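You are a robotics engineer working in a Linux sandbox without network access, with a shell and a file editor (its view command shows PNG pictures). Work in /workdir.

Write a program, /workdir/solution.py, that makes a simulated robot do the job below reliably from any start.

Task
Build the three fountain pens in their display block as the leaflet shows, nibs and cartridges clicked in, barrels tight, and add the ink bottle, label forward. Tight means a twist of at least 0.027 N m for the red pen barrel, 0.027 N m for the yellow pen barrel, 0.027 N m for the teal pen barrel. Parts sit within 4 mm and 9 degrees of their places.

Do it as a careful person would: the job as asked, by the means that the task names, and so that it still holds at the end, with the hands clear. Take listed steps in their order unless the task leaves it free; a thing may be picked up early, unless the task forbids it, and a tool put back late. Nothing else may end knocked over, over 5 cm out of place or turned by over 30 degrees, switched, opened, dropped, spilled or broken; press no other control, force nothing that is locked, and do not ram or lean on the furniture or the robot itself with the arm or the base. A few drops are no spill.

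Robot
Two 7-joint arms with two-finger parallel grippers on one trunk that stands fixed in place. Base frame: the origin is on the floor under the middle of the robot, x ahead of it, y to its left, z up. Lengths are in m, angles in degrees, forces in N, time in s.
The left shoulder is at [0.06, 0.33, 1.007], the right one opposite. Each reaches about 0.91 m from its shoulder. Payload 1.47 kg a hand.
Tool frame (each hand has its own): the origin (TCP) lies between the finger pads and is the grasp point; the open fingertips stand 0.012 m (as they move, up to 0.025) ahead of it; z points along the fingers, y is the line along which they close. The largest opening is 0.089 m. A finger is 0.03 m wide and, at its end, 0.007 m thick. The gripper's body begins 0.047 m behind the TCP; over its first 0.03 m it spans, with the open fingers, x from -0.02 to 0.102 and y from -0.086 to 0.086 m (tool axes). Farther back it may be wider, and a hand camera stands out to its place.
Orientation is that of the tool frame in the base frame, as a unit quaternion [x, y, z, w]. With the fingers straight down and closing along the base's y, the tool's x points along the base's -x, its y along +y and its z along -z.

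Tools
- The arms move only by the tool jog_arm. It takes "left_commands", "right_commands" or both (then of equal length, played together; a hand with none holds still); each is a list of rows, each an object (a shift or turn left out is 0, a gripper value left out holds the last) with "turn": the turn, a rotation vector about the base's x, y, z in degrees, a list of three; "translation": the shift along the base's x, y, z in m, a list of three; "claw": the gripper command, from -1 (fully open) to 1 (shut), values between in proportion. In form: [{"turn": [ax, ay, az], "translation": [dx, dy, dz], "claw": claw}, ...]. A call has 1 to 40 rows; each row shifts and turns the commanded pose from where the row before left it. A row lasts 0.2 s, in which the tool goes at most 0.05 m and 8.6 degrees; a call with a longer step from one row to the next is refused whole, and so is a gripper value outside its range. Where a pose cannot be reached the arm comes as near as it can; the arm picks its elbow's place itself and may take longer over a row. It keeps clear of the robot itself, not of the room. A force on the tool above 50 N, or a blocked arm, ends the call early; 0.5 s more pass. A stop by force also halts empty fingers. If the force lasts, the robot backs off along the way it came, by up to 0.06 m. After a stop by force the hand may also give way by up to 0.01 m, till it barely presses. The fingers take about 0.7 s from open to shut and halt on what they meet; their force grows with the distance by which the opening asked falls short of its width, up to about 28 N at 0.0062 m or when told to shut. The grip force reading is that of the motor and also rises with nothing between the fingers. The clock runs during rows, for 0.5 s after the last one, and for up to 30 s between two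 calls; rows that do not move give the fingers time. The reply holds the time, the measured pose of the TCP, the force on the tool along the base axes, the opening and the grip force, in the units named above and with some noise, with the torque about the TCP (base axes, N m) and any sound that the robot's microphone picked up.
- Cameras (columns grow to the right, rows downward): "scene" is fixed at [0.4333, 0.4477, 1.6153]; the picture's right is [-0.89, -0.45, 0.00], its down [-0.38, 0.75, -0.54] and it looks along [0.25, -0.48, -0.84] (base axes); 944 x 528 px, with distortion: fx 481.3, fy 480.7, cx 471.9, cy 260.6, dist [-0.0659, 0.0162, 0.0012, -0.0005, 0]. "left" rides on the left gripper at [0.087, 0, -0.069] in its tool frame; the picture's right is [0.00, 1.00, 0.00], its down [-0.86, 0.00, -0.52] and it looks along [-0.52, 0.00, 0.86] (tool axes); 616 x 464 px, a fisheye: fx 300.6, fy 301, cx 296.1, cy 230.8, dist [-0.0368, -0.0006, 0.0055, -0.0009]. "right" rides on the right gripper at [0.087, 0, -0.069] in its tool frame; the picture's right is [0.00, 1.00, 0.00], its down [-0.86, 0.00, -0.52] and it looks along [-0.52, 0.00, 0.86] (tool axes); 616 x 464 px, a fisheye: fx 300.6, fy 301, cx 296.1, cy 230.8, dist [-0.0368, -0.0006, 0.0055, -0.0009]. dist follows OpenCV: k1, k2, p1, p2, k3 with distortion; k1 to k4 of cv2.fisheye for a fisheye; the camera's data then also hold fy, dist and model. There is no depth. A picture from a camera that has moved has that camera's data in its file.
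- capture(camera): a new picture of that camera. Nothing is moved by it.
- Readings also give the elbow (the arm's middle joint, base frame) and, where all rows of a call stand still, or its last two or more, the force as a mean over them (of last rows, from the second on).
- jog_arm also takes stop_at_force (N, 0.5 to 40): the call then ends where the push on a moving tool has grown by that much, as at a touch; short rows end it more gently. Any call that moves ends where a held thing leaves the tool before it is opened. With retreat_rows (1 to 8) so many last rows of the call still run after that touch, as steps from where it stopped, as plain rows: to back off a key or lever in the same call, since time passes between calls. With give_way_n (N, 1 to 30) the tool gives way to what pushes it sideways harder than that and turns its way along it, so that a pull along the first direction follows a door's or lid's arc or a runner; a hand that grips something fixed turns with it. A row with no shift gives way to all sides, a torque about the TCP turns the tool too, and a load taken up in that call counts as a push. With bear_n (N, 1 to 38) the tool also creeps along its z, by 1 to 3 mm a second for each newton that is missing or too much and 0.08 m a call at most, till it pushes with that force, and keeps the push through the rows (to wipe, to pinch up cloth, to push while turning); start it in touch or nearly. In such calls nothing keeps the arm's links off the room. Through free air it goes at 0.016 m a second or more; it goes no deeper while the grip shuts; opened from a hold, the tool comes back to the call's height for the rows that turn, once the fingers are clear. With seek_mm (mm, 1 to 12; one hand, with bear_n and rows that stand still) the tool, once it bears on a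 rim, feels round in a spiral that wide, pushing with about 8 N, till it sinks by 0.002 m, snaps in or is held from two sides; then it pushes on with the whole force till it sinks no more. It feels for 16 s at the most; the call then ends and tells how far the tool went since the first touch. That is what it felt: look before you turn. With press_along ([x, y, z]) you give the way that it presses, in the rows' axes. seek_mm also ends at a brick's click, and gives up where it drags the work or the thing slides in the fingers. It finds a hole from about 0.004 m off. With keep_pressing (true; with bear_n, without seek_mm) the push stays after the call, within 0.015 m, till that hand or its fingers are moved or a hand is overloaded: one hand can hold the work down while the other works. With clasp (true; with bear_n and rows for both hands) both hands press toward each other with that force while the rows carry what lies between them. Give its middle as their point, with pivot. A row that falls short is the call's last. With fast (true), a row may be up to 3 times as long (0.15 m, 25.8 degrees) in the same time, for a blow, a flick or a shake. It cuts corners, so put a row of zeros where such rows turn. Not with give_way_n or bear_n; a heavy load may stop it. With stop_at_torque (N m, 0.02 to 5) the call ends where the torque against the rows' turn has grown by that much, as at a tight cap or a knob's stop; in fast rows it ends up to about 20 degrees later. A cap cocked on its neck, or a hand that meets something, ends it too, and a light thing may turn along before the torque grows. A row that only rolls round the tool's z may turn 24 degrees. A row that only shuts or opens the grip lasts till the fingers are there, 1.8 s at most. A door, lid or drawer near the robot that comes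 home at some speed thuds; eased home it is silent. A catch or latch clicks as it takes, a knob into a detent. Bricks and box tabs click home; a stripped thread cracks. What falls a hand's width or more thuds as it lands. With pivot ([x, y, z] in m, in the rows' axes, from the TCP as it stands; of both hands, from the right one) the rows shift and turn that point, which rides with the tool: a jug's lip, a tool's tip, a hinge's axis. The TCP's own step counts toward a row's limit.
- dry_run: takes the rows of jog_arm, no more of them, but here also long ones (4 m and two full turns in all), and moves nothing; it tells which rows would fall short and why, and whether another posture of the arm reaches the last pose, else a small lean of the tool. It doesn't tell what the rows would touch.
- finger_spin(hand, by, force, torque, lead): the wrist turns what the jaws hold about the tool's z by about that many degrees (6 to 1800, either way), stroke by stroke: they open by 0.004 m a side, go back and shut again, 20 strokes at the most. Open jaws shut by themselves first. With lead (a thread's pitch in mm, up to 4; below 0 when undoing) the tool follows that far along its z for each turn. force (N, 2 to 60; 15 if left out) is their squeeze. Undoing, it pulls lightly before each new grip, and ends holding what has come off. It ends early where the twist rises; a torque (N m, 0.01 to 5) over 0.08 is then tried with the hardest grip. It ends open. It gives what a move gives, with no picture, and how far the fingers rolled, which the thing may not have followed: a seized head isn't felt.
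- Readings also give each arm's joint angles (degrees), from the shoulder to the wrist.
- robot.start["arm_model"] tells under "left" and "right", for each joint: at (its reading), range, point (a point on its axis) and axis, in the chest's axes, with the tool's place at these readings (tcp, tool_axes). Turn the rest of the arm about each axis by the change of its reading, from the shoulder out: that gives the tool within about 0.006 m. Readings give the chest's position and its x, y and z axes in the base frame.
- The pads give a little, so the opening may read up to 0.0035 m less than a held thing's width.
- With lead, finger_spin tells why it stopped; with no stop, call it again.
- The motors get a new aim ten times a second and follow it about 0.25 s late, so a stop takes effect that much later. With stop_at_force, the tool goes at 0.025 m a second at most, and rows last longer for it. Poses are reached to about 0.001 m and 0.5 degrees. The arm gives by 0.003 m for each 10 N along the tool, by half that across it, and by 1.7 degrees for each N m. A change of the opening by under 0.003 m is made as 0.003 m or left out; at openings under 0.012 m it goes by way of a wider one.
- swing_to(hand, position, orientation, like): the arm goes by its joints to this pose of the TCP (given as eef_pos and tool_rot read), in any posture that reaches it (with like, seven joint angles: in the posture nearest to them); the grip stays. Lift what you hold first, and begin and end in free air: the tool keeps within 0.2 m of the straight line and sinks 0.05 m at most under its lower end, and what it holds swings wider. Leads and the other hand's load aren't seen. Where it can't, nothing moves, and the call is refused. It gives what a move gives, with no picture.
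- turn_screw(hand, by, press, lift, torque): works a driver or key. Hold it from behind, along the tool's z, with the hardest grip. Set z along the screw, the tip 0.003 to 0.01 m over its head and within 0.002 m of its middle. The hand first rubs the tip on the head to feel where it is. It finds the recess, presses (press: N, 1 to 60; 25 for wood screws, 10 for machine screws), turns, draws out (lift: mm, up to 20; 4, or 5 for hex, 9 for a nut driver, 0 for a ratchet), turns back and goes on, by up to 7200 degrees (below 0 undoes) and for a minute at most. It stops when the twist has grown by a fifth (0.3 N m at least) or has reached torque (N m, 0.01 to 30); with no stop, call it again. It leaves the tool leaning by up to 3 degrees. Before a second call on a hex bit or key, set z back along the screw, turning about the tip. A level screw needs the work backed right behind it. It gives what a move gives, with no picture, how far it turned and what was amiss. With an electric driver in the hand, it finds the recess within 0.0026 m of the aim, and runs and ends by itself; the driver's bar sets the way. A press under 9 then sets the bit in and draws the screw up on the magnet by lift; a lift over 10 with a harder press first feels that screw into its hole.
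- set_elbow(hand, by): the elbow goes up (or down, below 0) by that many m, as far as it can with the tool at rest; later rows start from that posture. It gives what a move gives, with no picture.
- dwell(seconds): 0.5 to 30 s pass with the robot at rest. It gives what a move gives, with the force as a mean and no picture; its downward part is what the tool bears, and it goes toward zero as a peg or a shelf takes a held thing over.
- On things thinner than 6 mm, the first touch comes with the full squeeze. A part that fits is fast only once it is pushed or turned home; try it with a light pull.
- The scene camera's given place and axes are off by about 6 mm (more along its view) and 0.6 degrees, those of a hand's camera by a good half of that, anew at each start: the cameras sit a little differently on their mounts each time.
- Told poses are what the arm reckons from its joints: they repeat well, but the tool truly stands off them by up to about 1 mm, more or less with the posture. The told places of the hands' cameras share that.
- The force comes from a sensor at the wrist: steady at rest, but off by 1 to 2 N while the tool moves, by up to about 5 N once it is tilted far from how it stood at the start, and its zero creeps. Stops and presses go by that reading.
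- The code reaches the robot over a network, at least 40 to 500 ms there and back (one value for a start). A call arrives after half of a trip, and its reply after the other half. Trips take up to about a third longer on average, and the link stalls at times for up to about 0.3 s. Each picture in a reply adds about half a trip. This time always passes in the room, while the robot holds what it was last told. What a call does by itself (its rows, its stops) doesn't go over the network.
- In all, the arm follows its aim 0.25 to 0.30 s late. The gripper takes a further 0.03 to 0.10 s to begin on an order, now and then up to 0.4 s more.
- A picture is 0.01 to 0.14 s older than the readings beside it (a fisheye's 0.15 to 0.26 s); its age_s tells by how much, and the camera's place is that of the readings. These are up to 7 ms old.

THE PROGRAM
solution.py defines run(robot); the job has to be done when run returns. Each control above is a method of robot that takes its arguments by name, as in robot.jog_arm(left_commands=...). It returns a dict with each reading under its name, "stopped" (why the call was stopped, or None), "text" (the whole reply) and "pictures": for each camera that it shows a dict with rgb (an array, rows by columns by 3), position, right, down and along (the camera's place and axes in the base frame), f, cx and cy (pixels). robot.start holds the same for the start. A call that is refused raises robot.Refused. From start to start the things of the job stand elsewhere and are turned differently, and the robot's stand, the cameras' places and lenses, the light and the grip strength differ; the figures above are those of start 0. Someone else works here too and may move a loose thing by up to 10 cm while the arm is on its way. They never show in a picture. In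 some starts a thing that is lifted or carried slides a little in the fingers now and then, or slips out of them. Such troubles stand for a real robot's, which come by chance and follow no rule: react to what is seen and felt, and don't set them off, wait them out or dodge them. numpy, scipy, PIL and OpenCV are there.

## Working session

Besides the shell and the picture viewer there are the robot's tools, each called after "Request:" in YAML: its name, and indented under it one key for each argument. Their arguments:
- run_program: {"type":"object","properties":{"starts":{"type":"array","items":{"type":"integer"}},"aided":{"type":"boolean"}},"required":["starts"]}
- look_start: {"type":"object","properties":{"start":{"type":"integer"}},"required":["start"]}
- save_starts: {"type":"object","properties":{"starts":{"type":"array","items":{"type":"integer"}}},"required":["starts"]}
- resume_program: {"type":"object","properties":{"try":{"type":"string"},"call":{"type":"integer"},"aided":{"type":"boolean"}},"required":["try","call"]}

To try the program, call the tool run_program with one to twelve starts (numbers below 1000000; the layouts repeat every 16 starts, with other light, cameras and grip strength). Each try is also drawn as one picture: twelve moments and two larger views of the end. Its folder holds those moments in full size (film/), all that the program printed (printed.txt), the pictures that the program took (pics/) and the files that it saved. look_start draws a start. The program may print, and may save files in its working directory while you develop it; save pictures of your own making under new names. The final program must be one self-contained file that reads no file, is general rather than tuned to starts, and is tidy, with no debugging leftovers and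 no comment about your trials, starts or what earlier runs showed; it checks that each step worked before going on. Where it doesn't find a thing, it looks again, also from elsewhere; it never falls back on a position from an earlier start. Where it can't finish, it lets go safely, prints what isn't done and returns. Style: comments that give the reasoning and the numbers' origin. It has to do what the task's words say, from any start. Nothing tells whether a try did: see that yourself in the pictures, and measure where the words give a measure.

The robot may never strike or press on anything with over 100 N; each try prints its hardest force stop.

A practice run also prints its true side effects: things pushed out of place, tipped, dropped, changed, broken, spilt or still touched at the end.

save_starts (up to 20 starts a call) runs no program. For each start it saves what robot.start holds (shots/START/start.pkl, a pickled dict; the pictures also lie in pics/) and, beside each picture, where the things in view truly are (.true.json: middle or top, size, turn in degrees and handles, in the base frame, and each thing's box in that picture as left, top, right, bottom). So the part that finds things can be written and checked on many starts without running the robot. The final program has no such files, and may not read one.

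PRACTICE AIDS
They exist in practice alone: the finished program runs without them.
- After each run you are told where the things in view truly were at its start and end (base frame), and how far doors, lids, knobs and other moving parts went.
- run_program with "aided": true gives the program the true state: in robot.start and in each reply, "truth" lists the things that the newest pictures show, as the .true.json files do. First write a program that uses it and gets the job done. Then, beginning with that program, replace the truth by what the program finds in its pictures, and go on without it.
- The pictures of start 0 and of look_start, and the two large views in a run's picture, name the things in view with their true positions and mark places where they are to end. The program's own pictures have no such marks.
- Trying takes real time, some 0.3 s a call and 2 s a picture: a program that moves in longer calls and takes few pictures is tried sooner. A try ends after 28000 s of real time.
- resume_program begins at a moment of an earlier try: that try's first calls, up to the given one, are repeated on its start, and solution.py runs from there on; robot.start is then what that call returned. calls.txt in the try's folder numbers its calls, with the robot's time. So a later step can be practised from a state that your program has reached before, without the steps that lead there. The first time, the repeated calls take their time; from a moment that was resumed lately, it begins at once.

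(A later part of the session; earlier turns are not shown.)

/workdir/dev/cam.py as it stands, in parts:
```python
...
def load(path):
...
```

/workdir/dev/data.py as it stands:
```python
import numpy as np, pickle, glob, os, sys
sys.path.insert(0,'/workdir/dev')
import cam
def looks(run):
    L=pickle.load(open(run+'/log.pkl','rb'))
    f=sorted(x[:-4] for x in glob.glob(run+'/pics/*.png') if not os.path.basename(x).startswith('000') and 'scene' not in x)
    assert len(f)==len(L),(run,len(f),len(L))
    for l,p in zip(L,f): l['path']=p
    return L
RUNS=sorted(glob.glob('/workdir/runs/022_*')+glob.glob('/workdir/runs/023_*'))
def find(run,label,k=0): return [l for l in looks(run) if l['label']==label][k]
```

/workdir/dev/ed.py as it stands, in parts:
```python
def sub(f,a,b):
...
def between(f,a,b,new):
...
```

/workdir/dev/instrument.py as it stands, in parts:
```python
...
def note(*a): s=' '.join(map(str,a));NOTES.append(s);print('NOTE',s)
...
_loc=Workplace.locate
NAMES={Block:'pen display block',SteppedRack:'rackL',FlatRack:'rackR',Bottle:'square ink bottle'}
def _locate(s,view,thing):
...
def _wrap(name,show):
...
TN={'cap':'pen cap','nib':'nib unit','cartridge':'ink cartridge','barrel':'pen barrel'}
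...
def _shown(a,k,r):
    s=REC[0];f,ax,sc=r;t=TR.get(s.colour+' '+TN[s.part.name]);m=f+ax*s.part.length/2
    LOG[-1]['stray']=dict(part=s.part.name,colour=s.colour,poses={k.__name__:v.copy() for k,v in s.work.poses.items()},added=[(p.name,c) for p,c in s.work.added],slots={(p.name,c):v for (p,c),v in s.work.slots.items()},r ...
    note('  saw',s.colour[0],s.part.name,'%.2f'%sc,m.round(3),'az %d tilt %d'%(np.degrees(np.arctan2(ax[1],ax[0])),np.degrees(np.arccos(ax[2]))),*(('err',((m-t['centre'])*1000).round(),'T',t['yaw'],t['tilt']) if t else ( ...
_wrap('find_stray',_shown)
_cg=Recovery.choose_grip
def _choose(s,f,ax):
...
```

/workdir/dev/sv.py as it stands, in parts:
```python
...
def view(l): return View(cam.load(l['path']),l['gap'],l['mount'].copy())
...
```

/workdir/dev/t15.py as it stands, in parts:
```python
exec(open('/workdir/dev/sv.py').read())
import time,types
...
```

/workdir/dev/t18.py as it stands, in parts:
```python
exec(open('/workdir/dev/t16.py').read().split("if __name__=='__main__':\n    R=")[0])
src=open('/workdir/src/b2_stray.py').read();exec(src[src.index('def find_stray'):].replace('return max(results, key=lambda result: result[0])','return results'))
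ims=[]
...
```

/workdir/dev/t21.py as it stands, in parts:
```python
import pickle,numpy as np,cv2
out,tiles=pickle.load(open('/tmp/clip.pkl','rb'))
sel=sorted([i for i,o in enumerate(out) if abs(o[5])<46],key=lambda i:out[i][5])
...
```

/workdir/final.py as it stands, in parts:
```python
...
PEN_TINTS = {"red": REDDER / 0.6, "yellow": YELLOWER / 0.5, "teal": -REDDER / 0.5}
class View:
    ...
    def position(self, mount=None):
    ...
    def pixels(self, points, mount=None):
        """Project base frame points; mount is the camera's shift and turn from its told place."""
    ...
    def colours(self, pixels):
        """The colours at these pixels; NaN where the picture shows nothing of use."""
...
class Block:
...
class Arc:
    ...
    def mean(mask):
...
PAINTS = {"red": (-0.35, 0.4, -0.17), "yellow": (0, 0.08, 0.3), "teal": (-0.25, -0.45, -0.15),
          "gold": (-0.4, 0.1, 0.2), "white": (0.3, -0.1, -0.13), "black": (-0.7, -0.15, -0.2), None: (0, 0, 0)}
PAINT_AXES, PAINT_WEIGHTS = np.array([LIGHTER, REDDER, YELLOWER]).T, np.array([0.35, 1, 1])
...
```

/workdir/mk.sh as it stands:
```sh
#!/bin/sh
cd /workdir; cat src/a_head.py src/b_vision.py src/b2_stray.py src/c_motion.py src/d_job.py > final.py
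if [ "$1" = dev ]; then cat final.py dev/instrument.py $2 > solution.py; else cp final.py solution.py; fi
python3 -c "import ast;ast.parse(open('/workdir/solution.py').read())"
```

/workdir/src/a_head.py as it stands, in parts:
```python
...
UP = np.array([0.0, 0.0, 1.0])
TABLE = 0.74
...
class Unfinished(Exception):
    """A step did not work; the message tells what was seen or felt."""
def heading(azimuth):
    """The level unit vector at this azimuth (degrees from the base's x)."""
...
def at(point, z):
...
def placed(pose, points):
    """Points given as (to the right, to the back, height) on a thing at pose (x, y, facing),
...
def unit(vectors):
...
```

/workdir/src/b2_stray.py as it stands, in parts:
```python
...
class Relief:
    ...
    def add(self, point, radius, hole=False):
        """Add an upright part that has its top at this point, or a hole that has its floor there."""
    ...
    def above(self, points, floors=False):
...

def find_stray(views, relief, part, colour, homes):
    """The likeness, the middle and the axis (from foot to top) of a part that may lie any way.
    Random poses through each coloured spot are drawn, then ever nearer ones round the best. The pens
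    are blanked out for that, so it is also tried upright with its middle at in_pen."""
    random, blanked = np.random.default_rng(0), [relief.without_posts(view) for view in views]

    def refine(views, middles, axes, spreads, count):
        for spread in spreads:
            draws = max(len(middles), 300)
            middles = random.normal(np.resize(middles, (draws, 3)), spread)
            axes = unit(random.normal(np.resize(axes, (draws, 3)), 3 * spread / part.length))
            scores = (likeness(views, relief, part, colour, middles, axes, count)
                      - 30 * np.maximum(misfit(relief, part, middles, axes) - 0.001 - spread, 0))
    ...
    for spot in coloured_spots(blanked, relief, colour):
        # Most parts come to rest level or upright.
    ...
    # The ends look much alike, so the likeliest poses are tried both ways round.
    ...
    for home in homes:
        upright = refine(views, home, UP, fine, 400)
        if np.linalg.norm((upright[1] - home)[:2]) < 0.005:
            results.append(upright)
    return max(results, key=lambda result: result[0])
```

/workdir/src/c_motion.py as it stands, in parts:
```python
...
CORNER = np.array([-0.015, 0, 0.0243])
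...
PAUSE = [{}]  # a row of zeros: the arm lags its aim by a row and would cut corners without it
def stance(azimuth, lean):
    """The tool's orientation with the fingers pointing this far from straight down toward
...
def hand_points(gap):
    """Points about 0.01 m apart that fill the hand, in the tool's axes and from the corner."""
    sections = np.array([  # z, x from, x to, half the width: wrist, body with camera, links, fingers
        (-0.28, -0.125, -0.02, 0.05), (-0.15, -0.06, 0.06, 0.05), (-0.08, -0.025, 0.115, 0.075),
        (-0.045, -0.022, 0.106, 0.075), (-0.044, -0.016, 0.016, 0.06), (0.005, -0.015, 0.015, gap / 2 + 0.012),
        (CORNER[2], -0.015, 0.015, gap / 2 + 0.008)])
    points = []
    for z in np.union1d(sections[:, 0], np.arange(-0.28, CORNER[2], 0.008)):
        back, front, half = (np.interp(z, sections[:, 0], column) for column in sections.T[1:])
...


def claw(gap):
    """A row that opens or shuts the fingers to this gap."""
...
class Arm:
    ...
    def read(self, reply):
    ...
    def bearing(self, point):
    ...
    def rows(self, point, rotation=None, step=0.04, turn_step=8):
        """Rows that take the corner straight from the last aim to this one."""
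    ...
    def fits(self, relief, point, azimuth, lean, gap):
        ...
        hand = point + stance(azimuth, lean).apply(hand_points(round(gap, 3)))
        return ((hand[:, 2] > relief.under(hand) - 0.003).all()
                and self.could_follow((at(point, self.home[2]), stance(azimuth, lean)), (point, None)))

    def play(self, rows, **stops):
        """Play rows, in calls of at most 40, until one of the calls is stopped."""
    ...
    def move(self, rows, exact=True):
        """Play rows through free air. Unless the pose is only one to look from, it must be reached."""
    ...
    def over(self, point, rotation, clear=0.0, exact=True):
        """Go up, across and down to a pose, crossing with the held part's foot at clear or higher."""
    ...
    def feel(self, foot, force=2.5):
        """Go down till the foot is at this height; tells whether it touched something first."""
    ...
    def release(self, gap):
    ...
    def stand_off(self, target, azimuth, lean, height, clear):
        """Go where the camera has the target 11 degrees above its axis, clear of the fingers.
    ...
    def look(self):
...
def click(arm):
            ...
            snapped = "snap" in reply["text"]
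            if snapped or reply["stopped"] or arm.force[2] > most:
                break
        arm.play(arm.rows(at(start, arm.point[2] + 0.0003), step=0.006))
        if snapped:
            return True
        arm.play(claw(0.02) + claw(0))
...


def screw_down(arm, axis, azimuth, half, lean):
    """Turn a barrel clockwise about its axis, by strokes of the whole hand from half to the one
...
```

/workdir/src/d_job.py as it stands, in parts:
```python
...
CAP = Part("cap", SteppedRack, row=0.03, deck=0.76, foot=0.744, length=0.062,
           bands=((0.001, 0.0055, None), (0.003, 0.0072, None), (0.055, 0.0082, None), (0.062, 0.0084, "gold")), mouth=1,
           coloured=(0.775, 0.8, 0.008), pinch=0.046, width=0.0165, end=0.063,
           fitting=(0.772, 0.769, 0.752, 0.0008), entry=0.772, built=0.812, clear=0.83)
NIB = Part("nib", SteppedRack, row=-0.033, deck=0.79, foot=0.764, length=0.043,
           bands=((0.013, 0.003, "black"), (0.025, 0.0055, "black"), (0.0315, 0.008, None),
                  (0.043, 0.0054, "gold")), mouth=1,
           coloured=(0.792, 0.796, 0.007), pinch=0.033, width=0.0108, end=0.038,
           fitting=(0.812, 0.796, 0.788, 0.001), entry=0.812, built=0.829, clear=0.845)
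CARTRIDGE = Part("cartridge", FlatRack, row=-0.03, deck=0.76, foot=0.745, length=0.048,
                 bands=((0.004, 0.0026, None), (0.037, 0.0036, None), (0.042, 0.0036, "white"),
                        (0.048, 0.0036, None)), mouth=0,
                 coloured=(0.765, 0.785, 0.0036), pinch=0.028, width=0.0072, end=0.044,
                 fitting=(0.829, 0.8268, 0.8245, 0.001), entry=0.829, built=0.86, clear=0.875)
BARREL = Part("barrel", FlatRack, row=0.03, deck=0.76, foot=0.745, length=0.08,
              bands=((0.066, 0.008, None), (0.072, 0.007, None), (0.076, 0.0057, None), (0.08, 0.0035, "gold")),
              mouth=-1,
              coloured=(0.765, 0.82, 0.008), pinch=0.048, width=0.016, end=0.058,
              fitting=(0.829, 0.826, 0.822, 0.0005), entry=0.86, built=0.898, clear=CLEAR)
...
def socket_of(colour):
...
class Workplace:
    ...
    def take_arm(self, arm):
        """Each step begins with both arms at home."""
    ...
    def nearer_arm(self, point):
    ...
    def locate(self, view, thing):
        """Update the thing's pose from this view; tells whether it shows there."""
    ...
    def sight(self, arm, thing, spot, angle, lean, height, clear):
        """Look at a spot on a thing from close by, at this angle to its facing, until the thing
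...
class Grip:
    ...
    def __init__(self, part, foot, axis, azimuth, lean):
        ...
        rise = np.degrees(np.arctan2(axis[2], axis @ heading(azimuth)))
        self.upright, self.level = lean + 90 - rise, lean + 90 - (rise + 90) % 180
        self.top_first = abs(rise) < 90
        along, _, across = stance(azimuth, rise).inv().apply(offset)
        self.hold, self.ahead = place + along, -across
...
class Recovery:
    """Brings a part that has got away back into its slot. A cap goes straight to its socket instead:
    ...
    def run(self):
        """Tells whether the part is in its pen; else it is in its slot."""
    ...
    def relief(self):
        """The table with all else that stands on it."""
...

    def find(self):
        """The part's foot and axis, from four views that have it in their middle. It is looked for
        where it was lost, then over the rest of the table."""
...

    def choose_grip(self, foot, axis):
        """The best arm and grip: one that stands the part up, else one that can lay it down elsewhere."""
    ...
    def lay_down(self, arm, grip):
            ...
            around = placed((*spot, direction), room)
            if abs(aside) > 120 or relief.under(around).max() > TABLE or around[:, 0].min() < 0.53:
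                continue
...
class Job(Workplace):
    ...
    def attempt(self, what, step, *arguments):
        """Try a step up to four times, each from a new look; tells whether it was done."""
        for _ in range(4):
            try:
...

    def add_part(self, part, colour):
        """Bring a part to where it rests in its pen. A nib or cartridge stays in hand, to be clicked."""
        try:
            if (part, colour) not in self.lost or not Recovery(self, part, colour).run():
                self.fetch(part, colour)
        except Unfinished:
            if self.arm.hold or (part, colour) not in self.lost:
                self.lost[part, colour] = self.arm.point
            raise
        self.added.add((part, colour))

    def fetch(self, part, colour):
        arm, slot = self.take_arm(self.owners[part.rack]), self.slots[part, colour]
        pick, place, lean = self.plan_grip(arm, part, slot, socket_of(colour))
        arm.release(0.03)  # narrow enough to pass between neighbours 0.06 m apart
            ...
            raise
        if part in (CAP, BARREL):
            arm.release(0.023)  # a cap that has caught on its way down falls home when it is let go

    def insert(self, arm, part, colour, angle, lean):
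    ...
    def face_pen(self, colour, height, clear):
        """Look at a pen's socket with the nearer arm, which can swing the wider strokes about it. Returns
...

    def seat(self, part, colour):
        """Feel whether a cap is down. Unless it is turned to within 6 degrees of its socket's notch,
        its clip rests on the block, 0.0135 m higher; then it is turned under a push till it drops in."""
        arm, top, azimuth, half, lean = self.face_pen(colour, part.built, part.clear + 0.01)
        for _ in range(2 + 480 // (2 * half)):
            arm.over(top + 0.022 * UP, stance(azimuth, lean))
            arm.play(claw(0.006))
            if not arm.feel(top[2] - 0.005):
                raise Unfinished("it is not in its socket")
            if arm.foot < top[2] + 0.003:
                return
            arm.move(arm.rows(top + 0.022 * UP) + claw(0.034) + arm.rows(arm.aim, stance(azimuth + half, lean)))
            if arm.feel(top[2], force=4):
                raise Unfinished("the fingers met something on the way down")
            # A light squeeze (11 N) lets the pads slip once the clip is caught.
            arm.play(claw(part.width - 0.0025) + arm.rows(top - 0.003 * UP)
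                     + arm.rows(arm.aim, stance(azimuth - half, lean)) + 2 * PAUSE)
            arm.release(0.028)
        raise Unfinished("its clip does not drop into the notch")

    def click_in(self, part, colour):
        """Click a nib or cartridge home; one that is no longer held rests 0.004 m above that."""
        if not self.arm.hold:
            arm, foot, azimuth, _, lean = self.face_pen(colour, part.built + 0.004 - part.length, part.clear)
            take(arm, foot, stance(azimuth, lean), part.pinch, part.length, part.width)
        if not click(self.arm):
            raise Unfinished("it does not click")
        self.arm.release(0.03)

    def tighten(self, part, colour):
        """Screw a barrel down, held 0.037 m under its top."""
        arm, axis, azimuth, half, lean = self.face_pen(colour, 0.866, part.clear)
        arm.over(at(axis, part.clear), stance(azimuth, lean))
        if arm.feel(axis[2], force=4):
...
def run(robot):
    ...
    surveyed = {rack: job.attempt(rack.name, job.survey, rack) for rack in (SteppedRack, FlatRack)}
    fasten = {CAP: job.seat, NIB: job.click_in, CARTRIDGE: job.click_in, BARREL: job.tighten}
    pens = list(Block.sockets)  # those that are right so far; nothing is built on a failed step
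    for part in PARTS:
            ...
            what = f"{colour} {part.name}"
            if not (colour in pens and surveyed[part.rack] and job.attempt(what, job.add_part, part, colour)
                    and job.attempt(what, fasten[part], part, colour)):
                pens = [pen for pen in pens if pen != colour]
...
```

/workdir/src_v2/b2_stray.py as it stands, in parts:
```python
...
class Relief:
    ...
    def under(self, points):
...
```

View /tmp/clips.png

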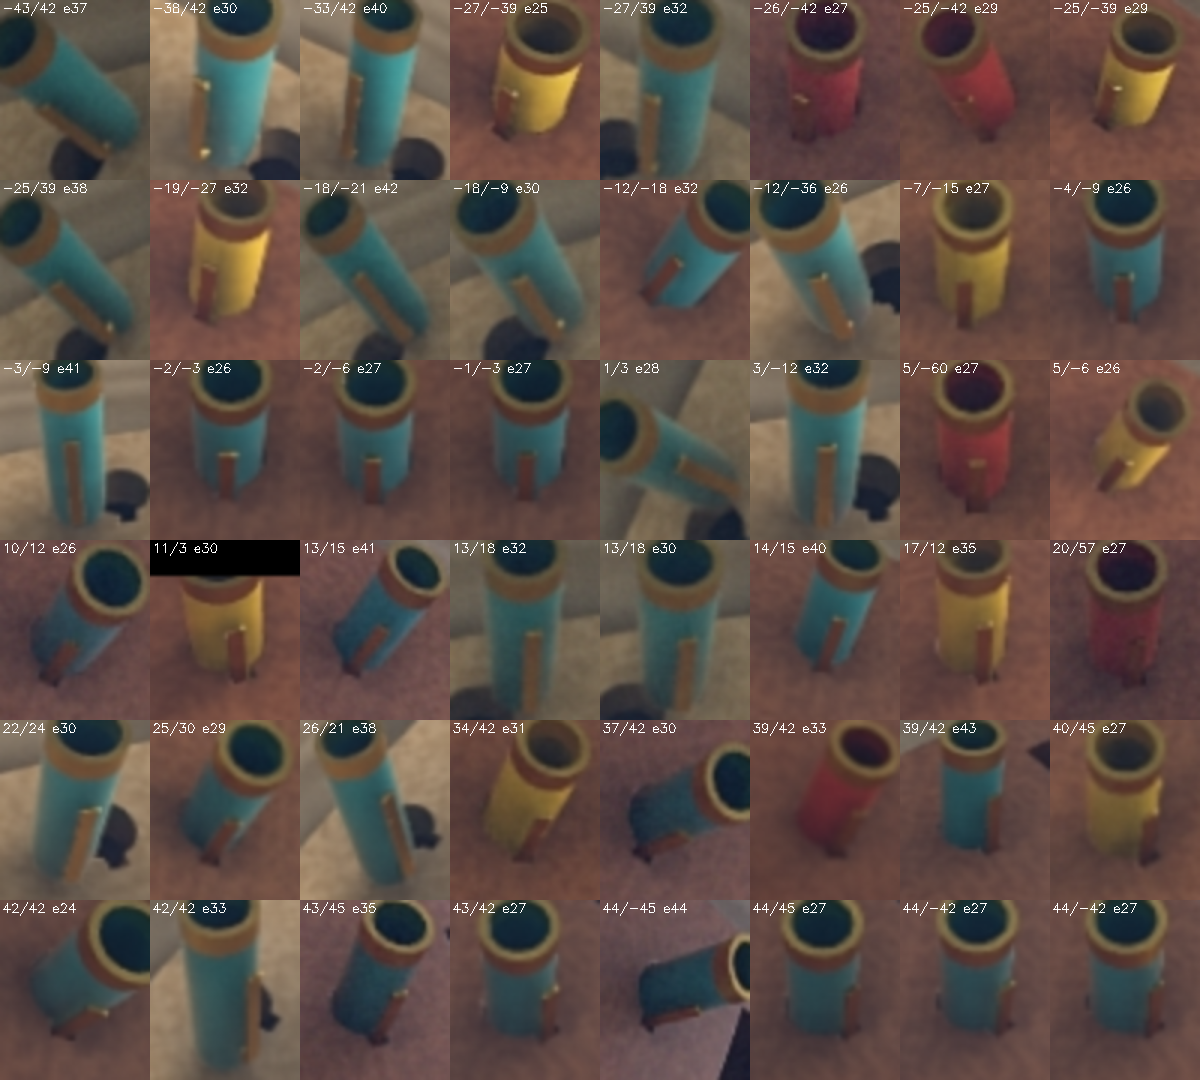

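```bash
cd /workdir; cat > dev/t20.py <<'EOF'
exec(open('/workdir/dev/sv.py').read())
across=np.arange(-0.014, 0.0141, 0.0005)
def prof(view, foot):
    x, y, _ = view.position() - foot
    toward= np.degrees(np.arctan2(y, x))
    spots = (np.linspace(at(foot, 0.772), at(foot, 0.802), 31)[:, None] + 0.009 * heading(toward)
             + across[:, None] * heading(toward + 90))
    return toward,np.log(view.colours(view.pixels(spots)))
if __name__=='__main__':
  out=[]
  for r in sorted(glob.glob('/workdir/runs/04[01]*')+glob.glob('/workdir/runs/03[27]*')):
    try: L=looks(r)
    except Exception as e: print(r,e);continue
    for i,l in enumerate(L):
        T=l['truth'];b=T.get('pen display block');v=None
        if not b: continue
        for c in ('red','yellow','teal'):
            t=T.get(c+' pen cap')
            if not t or t['tilt']>6 or not 0.778<t['centre'][2]<0.797: continue
            foot=np.array(t['centre'])
            if np.hypot(*(foot-b['centre'])[:2])>0.1: continue
            v=v or view(l);d=v.position()-foot;el=np.degrees(np.arctan2(np.hypot(*d[:2]),d[2]))
            if np.linalg.norm(d)>0.36 or el<24: continue
            toward,p=prof(v,foot)
            if not np.isfinite(p).all(): continue
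            out.append(dict(r=r[-12:],i=i,c=c,el=el,d=np.linalg.norm(d),true=(t['yaw']-90-toward+180)%360-180,p=p,z=foot[2]))
  pickle.dump(out,open('/tmp/clip.pkl','wb'))
  for c in ('red','yellow','teal'): print(c,np.histogram([o['true'] for o in out if o['c']==c],[-180,-60,-35,-15,15,35,60,180])[0])
  sel=sorted([o for o in out if o['c']=='red' and abs(o['true'])<60],key=lambda o:o['true']);sel=sel[::max(1,len(sel)//24)][:24]
  T=[]
  for o in sel:
    p=o['p'][::-1];ch=p@PAINT_AXES;ch=ch-np.median(ch[:,[0,1,-2,-1]],(0,1))
    im=np.vstack([np.clip(np.exp(p)*1.4,0,255)]+[np.repeat(np.clip(128+g*ch[...,k:k+1],0,255),3,2) for k,g in enumerate((200,200,250))]).astype(np.uint8)
    im=cv2.resize(im,(150,300),interpolation=cv2.INTER_LINEAR);cv2.putText(im,'%d e%d d%.2f'%(o['true'],o['el'],o['d']),(2,12),0,0.42,(255,255,255),1);T.append(im)
  while len(T)%8: T.append(0*T[0])
  cv2.imwrite('/tmp/clips.png',np.vstack([np.hstack(T[k:k+8]) for k in range(0,len(T),8)])[...,::-1])
EOF
OMP_NUM_THREADS=1 python3 dev/t20.py
```

```text
red [118  15  28   2   2   8  31]
yellow [74 28  7 39  8 21 89]
teal [ 81  45   5  34  12  45 178]
```

View /tmp/clips.png

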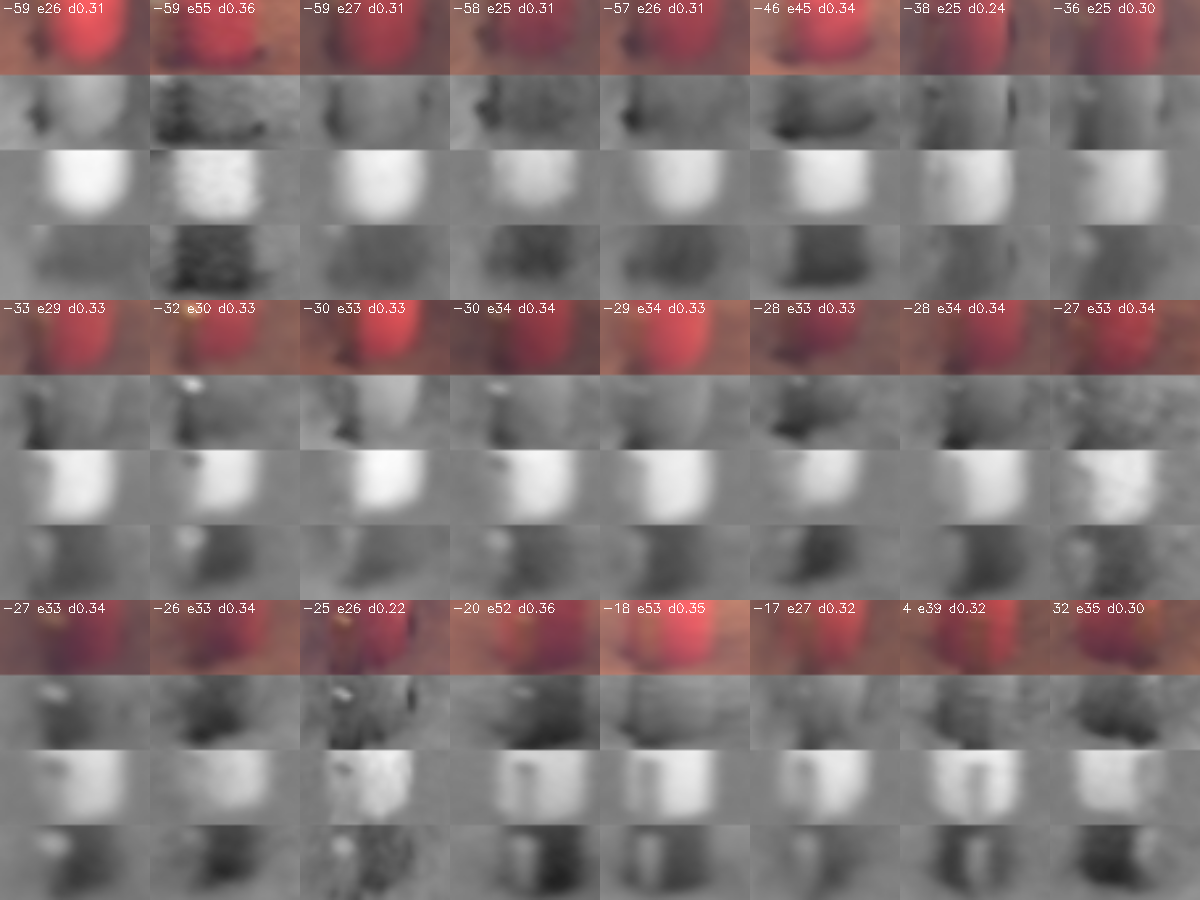

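```bash
cd /workdir; cat > dev/t21.py <<'EOF'
exec(open('/workdir/dev/sv.py').read())
out=pickle.load(open('/tmp/clip.pkl','rb'));across=np.arange(-0.014, 0.0141, 0.0005)
def det(o,ch):
    t=(o['p'][8:22].mean(0)@ch)[4:-4]
    filled=np.minimum(np.maximum.accumulate(t), np.maximum.accumulate(t[::-1])[::-1]);dip=filled-t
    return dip.max(),np.degrees(np.arcsin(np.clip(across[4:-4][dip.argmax()]/0.0105,-1,1)))
for name,f in (('pen',lambda c:PEN_TINTS[c]),('paint',lambda c:PAINT_AXES@unit((np.array(PAINTS[c])-(0,0.2,0.3))*[0,1,1])),('paint2',lambda c:PAINT_AXES@unit((np.array(PAINTS[c])-PAINTS['gold'])*[0,1,1])),('paint3',lambda c:PAINT_AXES@unit(np.array(PAINTS[c])*PAINT_WEIGHTS**2))):
  print(name)
  for c in PEN_TINTS:
    S=[o for o in out if o['c']==c and o['el']>=33];R=np.array([(o['true'],*det(o,f(c)),o['el']) for o in S])
    i=abs(R[:,0])<22;m=(abs(R[:,0])>=22)&(abs(R[:,0])<38);o=abs(R[:,0])>=38
    print(' ',c,i.sum(),'in',np.percentile(R[i,1],[0,10,50]),'err',np.percentile(abs(R[i,2]-R[i,0]),[50,90,100]).round(),'mid',m.sum(),np.percentile(R[m,1],[0,50,100]) if m.any() else '','out',o.sum(),np.percentile(R[o,1],[50,90,98,100]))
EOF
python3 dev/t21.py
```

```text
pen
  red 4 in [0.082 0.108 0.213] err [12. 20. 23.] mid 19 [0.    0.005 0.023] out 79 [0.013 0.03  0.05  0.152]
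  yellow 15 in [0.224 0.243 0.36 ] err [ 6. 15. 23.] mid 13 [0.    0.023 0.276] out 144 [0.038 0.161 0.259 0.285]
  teal 10 in [0.525 0.721 1.204] err [ 8. 12. 14.] mid 19 [0.001 0.193 0.675] out 235 [0.037 0.214 0.323 0.447]
paint
  red 4 in [0.12  0.12  0.143] err [ 9. 17. 21.] mid 19 [0.    0.    0.026] out 79 [0.002 0.017 0.114 0.269]
  yellow 15 in [0.164 0.175 0.246] err [ 6. 15. 23.] mid 13 [0.    0.038 0.172] out 144 [0.023 0.074 0.115 0.127]
  teal 10 in [0.267 0.348 0.596] err [ 8. 12. 14.] mid 19 [0.001 0.1   0.332] out 235 [0.008 0.099 0.16  0.217]
paint2
  red 4 in [0.105 0.111 0.151] err [ 9. 17. 21.] mid 19 [0.    0.    0.021] out 79 [0.002 0.016 0.097 0.172]
  yellow 15 in [0.091 0.101 0.157] err [ 6. 15. 26.] mid 13 [0.    0.012 0.127] out 144 [0.018 0.081 0.156 0.235]
  teal 10 in [0.267 0.349 0.598] err [ 8. 12. 14.] mid 19 [0.001 0.101 0.333] out 235 [0.008 0.099 0.16  0.218]
paint3
  red 4 in [0.075 0.087 0.148] err [12. 18. 21.] mid 19 [0.    0.002 0.017] out 79 [0.005 0.016 0.045 0.085]
  yellow 15 in [0.094 0.111 0.162] err [ 6. 15. 26.] mid 13 [0.    0.015 0.142] out 144 [0.027 0.09  0.165 0.256]
  teal 10 in [0.269 0.363 0.611] err [ 8. 12. 14.] mid 19 [0.    0.097 0.342] out 235 [0.013 0.107 0.162 0.226]
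```

```bash
cd /workdir; cat > dev/t22.py <<'EOF'
exec(open('/workdir/dev/t21.py').read().split('for name')[0])
f=lambda c:PAINT_AXES@unit((np.array(PAINTS[c])-(0,0.2,0.3))*[0,1,1])
T=[]
for c in PEN_TINTS:
  S=[o for o in out if o['c']==c and o['el']>=33]
  sel=sorted([o for o in S if abs(o['true'])>=38],key=lambda o:-det(o,f(c))[0])[:6]+sorted([o for o in S if abs(o['true'])<22],key=lambda o:det(o,f(c))[0])[:2]
  for o in sel:
    p=o['p'][::-1];ch=p@f(c);ch=ch-np.median(ch)
    im=np.vstack([np.clip(np.exp(p)*1.4,0,255),np.repeat(np.clip(128+250*ch[...,None],0,255),3,2)]).astype(np.uint8)
    im=cv2.resize(im,(150,200),interpolation=cv2.INTER_LINEAR);cv2.putText(im,'%d e%d d%.2f %.2f'%(o['true'],o['el'],o['d'],det(o,f(c))[0]),(2,12),0,0.42,(255,255,255),1);cv2.putText(im,'%s %d'%(o['r'],o['i']),(2,195),0,0.42,(255,255,0),1);T.append(im)
cv2.imwrite('/tmp/clips.png',np.vstack([np.hstack(T[k:k+8]) for k in range(0,len(T),8)])[...,::-1])
EOF
python3 dev/t22.py
```

```text
(no output)
```

View /tmp/clips.png

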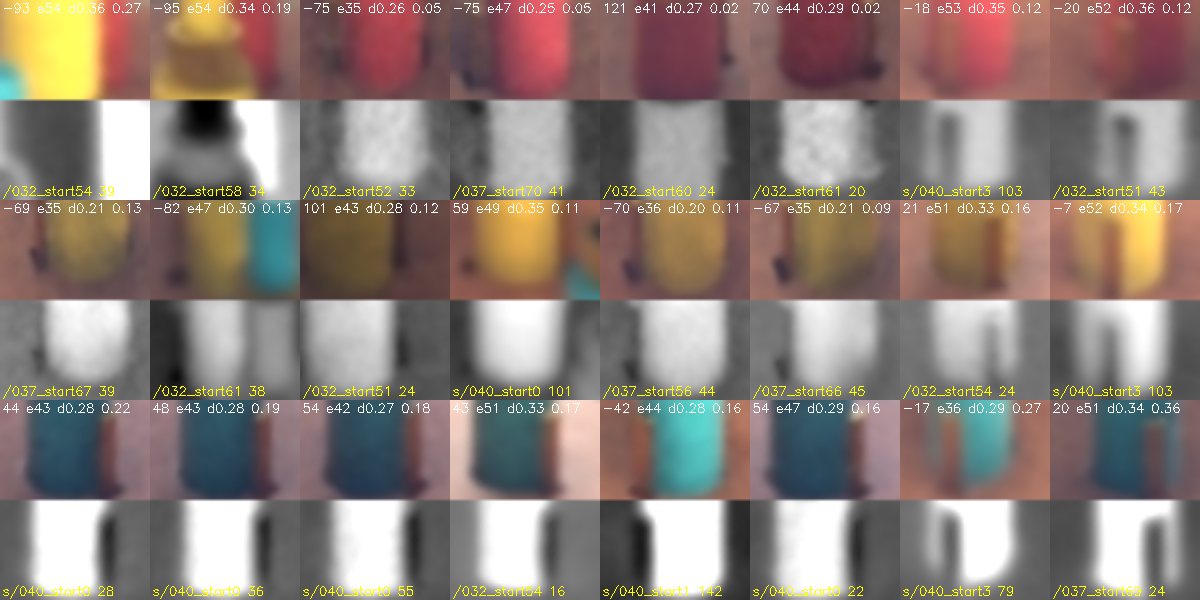

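```bash
cd /workdir; cat > dev/t21.py <<'EOF'
exec(open('/workdir/dev/sv.py').read())
out=pickle.load(open('/tmp/clip.pkl','rb'));across=np.arange(-0.014, 0.0141, 0.0005)
def det(o,ch):
    t=(o['p'][8:22].mean(0)@ch);t=np.maximum(t-t[[0,-1]].max(),0);t=t/(t.max()+1e-9)
    filled=np.minimum(np.maximum.accumulate(t), np.maximum.accumulate(t[::-1])[::-1]);dip=filled-t
    return dip.max(),np.degrees(np.arcsin(np.clip((across[dip.argmax()]-across[filled>0.2].mean())/0.0095,-1,1)))
for name,f in (('pen',lambda c:PEN_TINTS[c]),('paint',lambda c:PAINT_AXES@unit((np.array(PAINTS[c])-(0,0.2,0.3))*[0,1,1])),('paint2',lambda c:PAINT_AXES@unit((np.array(PAINTS[c])-PAINTS['gold'])*[0,1,1])),('paint3',lambda c:PAINT_AXES@unit(np.array(PAINTS[c])*PAINT_WEIGHTS**2))):
  print(name)
  for c in PEN_TINTS:
    S=[o for o in out if o['c']==c and o['el']>=33 and not 80<abs(o['true'])<100];R=np.array([(o['true'],*det(o,f(c)),o['el']) for o in S])
    i=abs(R[:,0])<22;m=(abs(R[:,0])>=22)&(abs(R[:,0])<38);o=abs(R[:,0])>=38
    print(' ',c,i.sum(),'in',np.percentile(R[i,1],[0,10,50]),'err',np.percentile(abs(R[i,2]-R[i,0]),[50,90,100]).round(),'mid',m.sum(),np.percentile(R[m,1],[0,50,100]) if m.any() else '','out',o.sum(),np.percentile(R[o,1],[50,90,98,100]))
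EOF
python3 dev/t21.py 2>&1 | grep -v -i warn
```

```text
pen
  red 4 in [0.102 0.162 0.322] err [ 6. 11. 13.] mid 19 [0.    0.    0.031] out 66 [0.    0.016 0.032 0.044]
  yellow 15 in [0.169 0.196 0.353] err [ 7. 10. 10.] mid 13 [0.    0.004 0.37 ] out 116 [0.    0.008 0.042 0.185]
  teal 10 in [0.244 0.416 0.62 ] err [ 4.  9. 11.] mid 19 [0.    0.03  0.374] out 180 [0.003 0.016 0.031 0.035]
paint
  red 4 in [0.259 0.268 0.332] err [3. 5. 6.] mid 19 [0.    0.    0.058] out 66 [0.003 0.033 0.046 0.084]
  yellow 15 in [0.257 0.285 0.459] err [ 6. 10. 10.] mid 13 [0.    0.052 0.449] out 116 [0.    0.013 0.04  0.162]
  teal 10 in [0.258 0.41  0.62 ] err [ 4.  9. 11.] mid 19 [0.    0.049 0.359] out 180 [0.002 0.02  0.033 0.036]
paint2
  red 4 in [0.204 0.229 0.334] err [2. 7. 8.] mid 19 [0.    0.    0.044] out 66 [0.002 0.026 0.037 0.052]
  yellow 15 in [0.144 0.169 0.316] err [ 8. 10. 10.] mid 13 [0.    0.004 0.356] out 116 [0.    0.01  0.045 0.19 ]
  teal 10 in [0.258 0.41  0.62 ] err [ 4.  9. 11.] mid 19 [0.    0.048 0.36 ] out 180 [0.002 0.02  0.033 0.037]
paint3
  red 4 in [0.143 0.186 0.352] err [ 2.  8. 11.] mid 19 [0.    0.    0.036] out 66 [0.001 0.019 0.031 0.04 ]
  yellow 15 in [0.149 0.184 0.325] err [ 8. 10. 10.] mid 13 [0.    0.005 0.417] out 116 [0.    0.01  0.047 0.246]
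  teal 10 in [0.249 0.414 0.62 ] err [ 4.  9. 11.] mid 19 [0.    0.036 0.368] out 180 [0.003 0.017 0.028 0.039]
```

```bash
cd /workdir; cp -r src src_v3; cat > /tmp/e1.py <<'EOF'
exec(open('/workdir/dev/ed.py').read());S='/workdir/src/b2_stray.py'
# ---- stray finder: docstring, small lead for the two usual places
between(S,'def find_stray(','    random, blanked','''def find_stray(views, relief, part, colour, homes):
    """The likeness, the middle and the axis (from foot to top) of a part that may lie any way.
    Random poses through each coloured spot are drawn, then ever nearer ones round the best.
    The pens are blanked out for that, so it is also tried upright with its middle at the homes."""
''')
sub(S,'''        upright = refine(views, home, UP, fine, 400)
        if np.linalg.norm((upright[1] - home)[:2]) < 0.005:
            results.append(upright)
''','''        score, middle, axis = refine(views, home, UP, fine, 400)
        if np.linalg.norm((middle - home)[:2]) < 0.005:
            results.append((score + 0.04, middle, axis))  # in a near tie, this is the likelier way
''')
open(S,'a').write('''

def clip_azimuth(view, foot, colour):
    """Which way an upright cap's clip points; None unless it is within some 22 degrees of the eye.
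    Only then is it a stripe with the cap's paint on both sides."""
    x, y, _ = view.position() - foot
    toward, across = np.degrees(np.arctan2(y, x)), np.arange(-0.014, 0.0141, 0.0005)
    spots = (np.linspace(at(foot, 0.78), at(foot, 0.793), 14)[:, None] + 0.009 * heading(toward)
             + across[:, None] * heading(toward + 90))
    # The gold mirrors the block, so the stripe is brown; it dulls the paint by a quarter or more.
    contrast = (np.array(PAINTS[colour]) - (0, 0.2, 0.3)) * (0, 1, 1)
    paint = np.log(view.colours(view.pixels(spots))).mean(0) @ PAINT_AXES @ contrast
    paint = np.maximum(paint - paint[[0, -1]].max(), 0)
    filled = np.minimum(np.maximum.accumulate(paint), np.maximum.accumulate(paint[::-1])[::-1])
    if not (filled - paint).max() > 0.15 * paint.max():
        return None
    offset = across[(filled - paint).argmax()] - across[filled > 0.2 * paint.max()].mean()
    return toward + np.degrees(np.arctan(offset / 0.009))


''')
# ---- hand shape
between(C,'    sections = np.array([','    points = []','''    sections = np.array([  # z, x from, x to, half the width: wrist, body with camera, links, fingers
        (-0.28, -0.125, -0.02, 0.05), (-0.15, -0.06, 0.06, 0.05), (-0.08, -0.025, 0.115, 0.075),
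        (-0.045, -0.022, 0.106, 0.075), (-0.044, -0.016, 0.016, gap / 2 + 0.038),
        (-0.034, -0.016, 0.016, gap / 2 + 0.038), (-0.014, -0.015, 0.015, gap / 2 + 0.02),
        (CORNER[2], -0.015, 0.015, gap / 2 + 0.008)])
''')
sub(C,'(hand[:, 2] > relief.under(hand) - 0.003).all()','relief.above(hand).min() > -0.003')
sub(C,'''            if snapped or reply["stopped"] or arm.force[2] > most:
                break
''','''            if snapped or reply["stopped"] or arm.force[2] > most:
                break
            if start[2] - arm.point[2] > 0.012:  # the click is 0.004 m deep
                raise Unfinished("there is nothing under it")
''')
sub(D,'relief.under(around).max() > TABLE','relief.above(around + TABLE * UP).min() < 0')
# ---- grip: the lean at which the part is level, for any rise
sub(D,'''        self.upright, self.level = lean + 90 - rise, lean + 90 - (rise + 90) % 180
        self.top_first = abs(rise) < 90
''','''        self.upright, self.level = lean + 90 - rise, (lean - rise + 40) % 180 - 40
        self.top_first = np.cos(np.radians(rise + self.level - lean)) > 0
''')
between(D,'    def find(self):\n        """The part','    def choose_grip','''    def look_round(self, target):
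        """The likeness, the middle and the axis of what is most like the part in four views of a spot."""
        work, part = self.work, self.part
        arm, views = work.nearer_arm(target), []
        spot = np.clip(at(target, 0.76), (0.58, -0.42, 0), (0.88, 0.42, 1))  # for the arm's sake
        for aside, lean in ((-45, 45), (0, 45), (45, 45), (0, 20)):
            work.take_arm(arm)  # straight from one view to the next the wrist would turn over
            arm.stand_off(spot, arm.bearing(spot) + aside, lean, part.clear + 0.01, 0)
            views.append(arm.look())
        for thing in (Block, SteppedRack if arm is work.left else FlatRack):
            work.locate(views[1], thing)
        homes = [at(placed(work.poses[thing], hole), top - part.length / 2) for thing, hole, top in (
            (Block, socket_of(self.colour), part.built + 0.004), (part.rack, self.slot, part.foot + part.length))]
        return find_stray(views, self.relief(), part, self.colour, homes)

    def find(self):
        """The part's foot and axis. It is looked for where it was lost, then over the rest of the table.
        In plain view it has a likeness of 0.55 or more, other things have up to 0.4."""
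        key, sightings = (self.part, self.colour), []
        for target in [self.work.lost[key], *product((0.62, 0.8), (0, 0.3, -0.3))]:
            score, middle, axis = self.look_round(target)
            if score > 0.35 and np.linalg.norm(middle[:2] - target[:2]) > 0.05:
                score, middle, axis = self.look_round(middle)  # it shows best in the views' middle
            sightings.append((score, middle, axis))
            if score > 0.55:
                break
        score, middle, axis = max(sightings, key=lambda sighting: sighting[0])
        if score < 0.4:
            raise Unfinished("it is not to be seen")
        self.work.lost[key] = middle
        return middle - self.part.length / 2 * axis, axis

''')
between(D,'    def add_part(self','    def fetch(','''    def add_part(self, part, colour):
        """Bring a part into its pen and fasten it. After any trouble, first see what has become of it."""
        try:
            if (part, colour) not in self.lost or not Recovery(self, part, colour).run():
                self.fetch(part, colour)
            {CAP: self.seat, BARREL: self.tighten}.get(part, self.click_in)(part, colour)
        except Unfinished:
            if self.arm.hold or (part, colour) not in self.lost:
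                self.lost[part, colour] = self.arm.point
            raise
        self.added.add((part, colour))

''')
sub(D,'''    def fetch(self, part, colour):
''','''    def fetch(self, part, colour):
        """Bring a part from its slot to where it rests in its pen, and keep hold of it."""
''')
sub(D,'''        if part in (CAP, BARREL):
            arm.release(0.023)  # a cap that has caught on its way down falls home when it is let go
''','')
between(D,'    def seat(self','    def click_in','''    def seat(self, part, colour):
        """See to it that a cap's clip is down in the socket's notch. Turned more than 6 degrees from that,
        the clip rests on the block, 0.0135 m higher, or at some angles wedges itself in beside the cap."""
        arm, socket = self.arm, socket_of(colour)
        # Straight from its slot a cap is turned right, and the hand feels it go all the way down.
        sure = (part, colour) not in self.lost and arm.foot < Block.floor + 0.006
        arm.release(0.023)
        if sure:
            return
        for _ in range(14):
            # Seen from 0.08 m farther off, the clip mirrors more than just the block's shadow.
            arm = self.take_arm(self.nearer_arm(placed(self.poses[Block], socket)))
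            view = self.sight(arm, Block, np.add(socket, (0, -0.08, 0)), 0, 45, 0.85, 0.85)
            clip = clip_azimuth(view, placed(self.poses[Block], socket), colour)
            off = 24 if clip is None else (clip - self.poses[Block][2]) % 360 - 180
            arm, top, azimuth, _, lean = self.face_pen(colour, part.built, 0.84)
            arm.over(top + 0.022 * UP, stance(azimuth + 20, lean))
            if arm.feel(top[2] + 0.005, force=4):
                raise Unfinished("the fingers met something on the way down")
            arm.play(claw(0.008))
            foot = Block.floor + 0.0135 * (arm.gap > 0.013)  # the fingers shut above one that is down
            if clip is not None and foot == Block.floor:
                return
            arm.release(0.028)
            turn_cap(arm, at(top, foot), azimuth, lean, off)
        raise Unfinished("its clip does not drop into the notch")

''')
sub(C,'''def screw_down(''','''def turn_cap(arm, foot, azimuth, lean, off):
    """Turn a cap in its socket back by off degrees and 14 more, the last 28 under a push of some 3 N:
    once its clip has caught in the notch, the pads slip. It falls home when it is let go."""
    start, pinch = azimuth + off / 2, CAP.pinch + 0.004
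    arm.move(arm.rows(arm.aim, stance(start, lean)))
    if arm.feel(foot[2] + pinch, force=4):
        raise Unfinished("the fingers met something on the way down")
    arm.play(claw(CAP.width - 0.0025))  # 11 N
    if arm.gap < CAP.width - 0.002:
        raise Unfinished("it is not in its socket")
    on_clip = at(foot, Block.floor + 0.0135 + pinch)
    arm.play(arm.rows(on_clip + 0.003 * UP, step=0.006) + PAUSE
             + arm.rows(arm.aim, stance(start - off + 14, lean)) + PAUSE
             + arm.rows(on_clip - 0.003 * UP, step=0.003) + PAUSE
             + arm.rows(arm.aim, stance(start - off - 14, lean), turn_step=4) + 2 * PAUSE)
    arm.release(0.028)


def screw_down(''')
sub(D,'''        arm, axis, azimuth, half, lean = self.face_pen(colour, 0.866, part.clear)
''','''        self.arm.release(0.023)
        arm, axis, azimuth, half, lean = self.face_pen(colour, 0.866, part.clear)
''')
sub(D,'''    fasten = {CAP: job.seat, NIB: job.click_in, CARTRIDGE: job.click_in, BARREL: job.tighten}
''','')
sub(D,'''job.attempt(what, job.add_part, part, colour)
                    and job.attempt(what, fasten[part], part, colour)):''','''job.attempt(what, job.add_part, part, colour)):''')
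sub(D,'''up to four times, each from a new look; tells whether it was done."""
        for _ in range(4):''','''up to six times, each from a new look; tells whether it was done."""
        for _ in range(6):''')
sub(I,"s=REC[0];f,ax,sc=r;t=TR.get(s.colour+' '+TN[s.part.name]);m=f+ax*s.part.length/2","s=REC[0];sc,m,ax=r;t=TR.get(s.colour+' '+TN[s.part.name]);r=(m-ax*s.part.length/2,ax,sc)")
sub(I,"_cg=Recovery","_wrap('clip_azimuth',lambda a,k,r:note('  clip',a[2],r if r is None else round((r-TR['pen display block']['yaw']-90)%360-180) if TR else round(r),*(('T',round((TR[a[2]+' pen cap']['yaw']-TR['pen display block']['yaw']+180)%360-180),TR[a[2]+' pen cap']['centre'][2]) if TR else ())))\n_cg=Recovery")
EOF
python3 /tmp/e1.py && ./mk.sh dev dev/x2.py && sed -n 1,5p dev/endst.py && cat dev/endst.py | wc -l && cat dev/stats.py | head -30
```

```text
import pickle,sys,numpy as np
for f in sys.argv[1:]:
    L=pickle.load(open(f+'/log.pkl','rb'));t=L[-1]['truth'];b=t['pen display block'];a=np.radians(b['yaw']);u=np.array([np.cos(a),np.sin(a)]);v=np.array([-u[1],u[0]])
    s=''
    for c,k in (('red',-.09),('yellow',-.03),('teal',.03)):
9
import sys;sys.path.insert(0,'dev')
from data import *
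import cv2
np.set_printoptions(precision=2,suppress=True,linewidth=170)
def hd(a): a=np.radians(a);return np.array([np.cos(a),np.sin(a),0])
def loc(t,u,v,z): return np.array([*t['centre'][:2],z])+u*hd(t['yaw'])+v*hd(t['yaw']+90)
def col(c,P):
    m=cam.proj(c,np.array(P)).round().astype(int);im=cv2.blur(c['rgb'].astype(np.float32),(3,3))
    return np.median(im[m[:,1].clip(0,463),m[:,0].clip(0,615)],0)
def F(a,b): d=np.log(a/b);return np.array([d.mean(),d[0]-d[1],d[1]-d[2]])
for r in RUNS:
    L=looks(r);T=L[-1]['truth'];T0=L[1]['truth']
    out=[]
    for k in (0,1):
        c=cam.load(L[k]['path']);B=T['pen display block'];K=T['rackL' if k==0 else 'rackR']
        tab=col(c,[loc(B,u,v,0.74) for u in (-.1,-.05,0,.05,.1) for v in(-.07,.07)])
        out.append(F(col(c,[loc(B,u,v,0.772) for u in (-.1,-.05,0,.05) for v in(-.03,.03)]),tab))
        tab=col(c,[loc(K,u,v,0.74) for u in (-.08,-.04,0,.04,.08) for v in(-.075,.07)])
        out.append(F(col(c,[loc(K,u,v,0.76 if k or v>0 else 0.79) for u in (-.08,-.03,.03,.08) for v in(-.045,.045)]),tab))
    b=T0['square ink bottle'];out.append(F(col(c,[loc(b,u,v,0.783) for u in (-.01,.01) for v in(-.01,.01)]),tab))
    print(r[-7:],*out,tab)
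```

```bash
cd /workdir; sed -i 's/arm.over(top + 0.022 \* UP, stance(azimuth + 20, lean))/arm.over(top + 0.022 * UP, stance(azimuth, lean))/' src/d_job.py; ./mk.sh dev dev/x2.py; ls runs/041_start4 runs/041_start4/film | head -40; tail -c 1500 runs/041_start4/printed.txt; tail -3 runs/041_start4/calls.txt
```

```text
runs/041_start4:
calls.txt
film
film.png
log.pkl
log.txt
pics
printed.txt
solution.py

runs/041_start4/film:
00_0s.png
01_24s.png
02_45s.png
03_80s.png
04_107s.png
05_137s.png
06_178s.png
07_229s.png
08_288s.png
09_408s.png
10_506s.png
11_612s.png
 end
329 609.6 s jog_arm
330 609.8 s capture
331 612.0 s jog_arm
```

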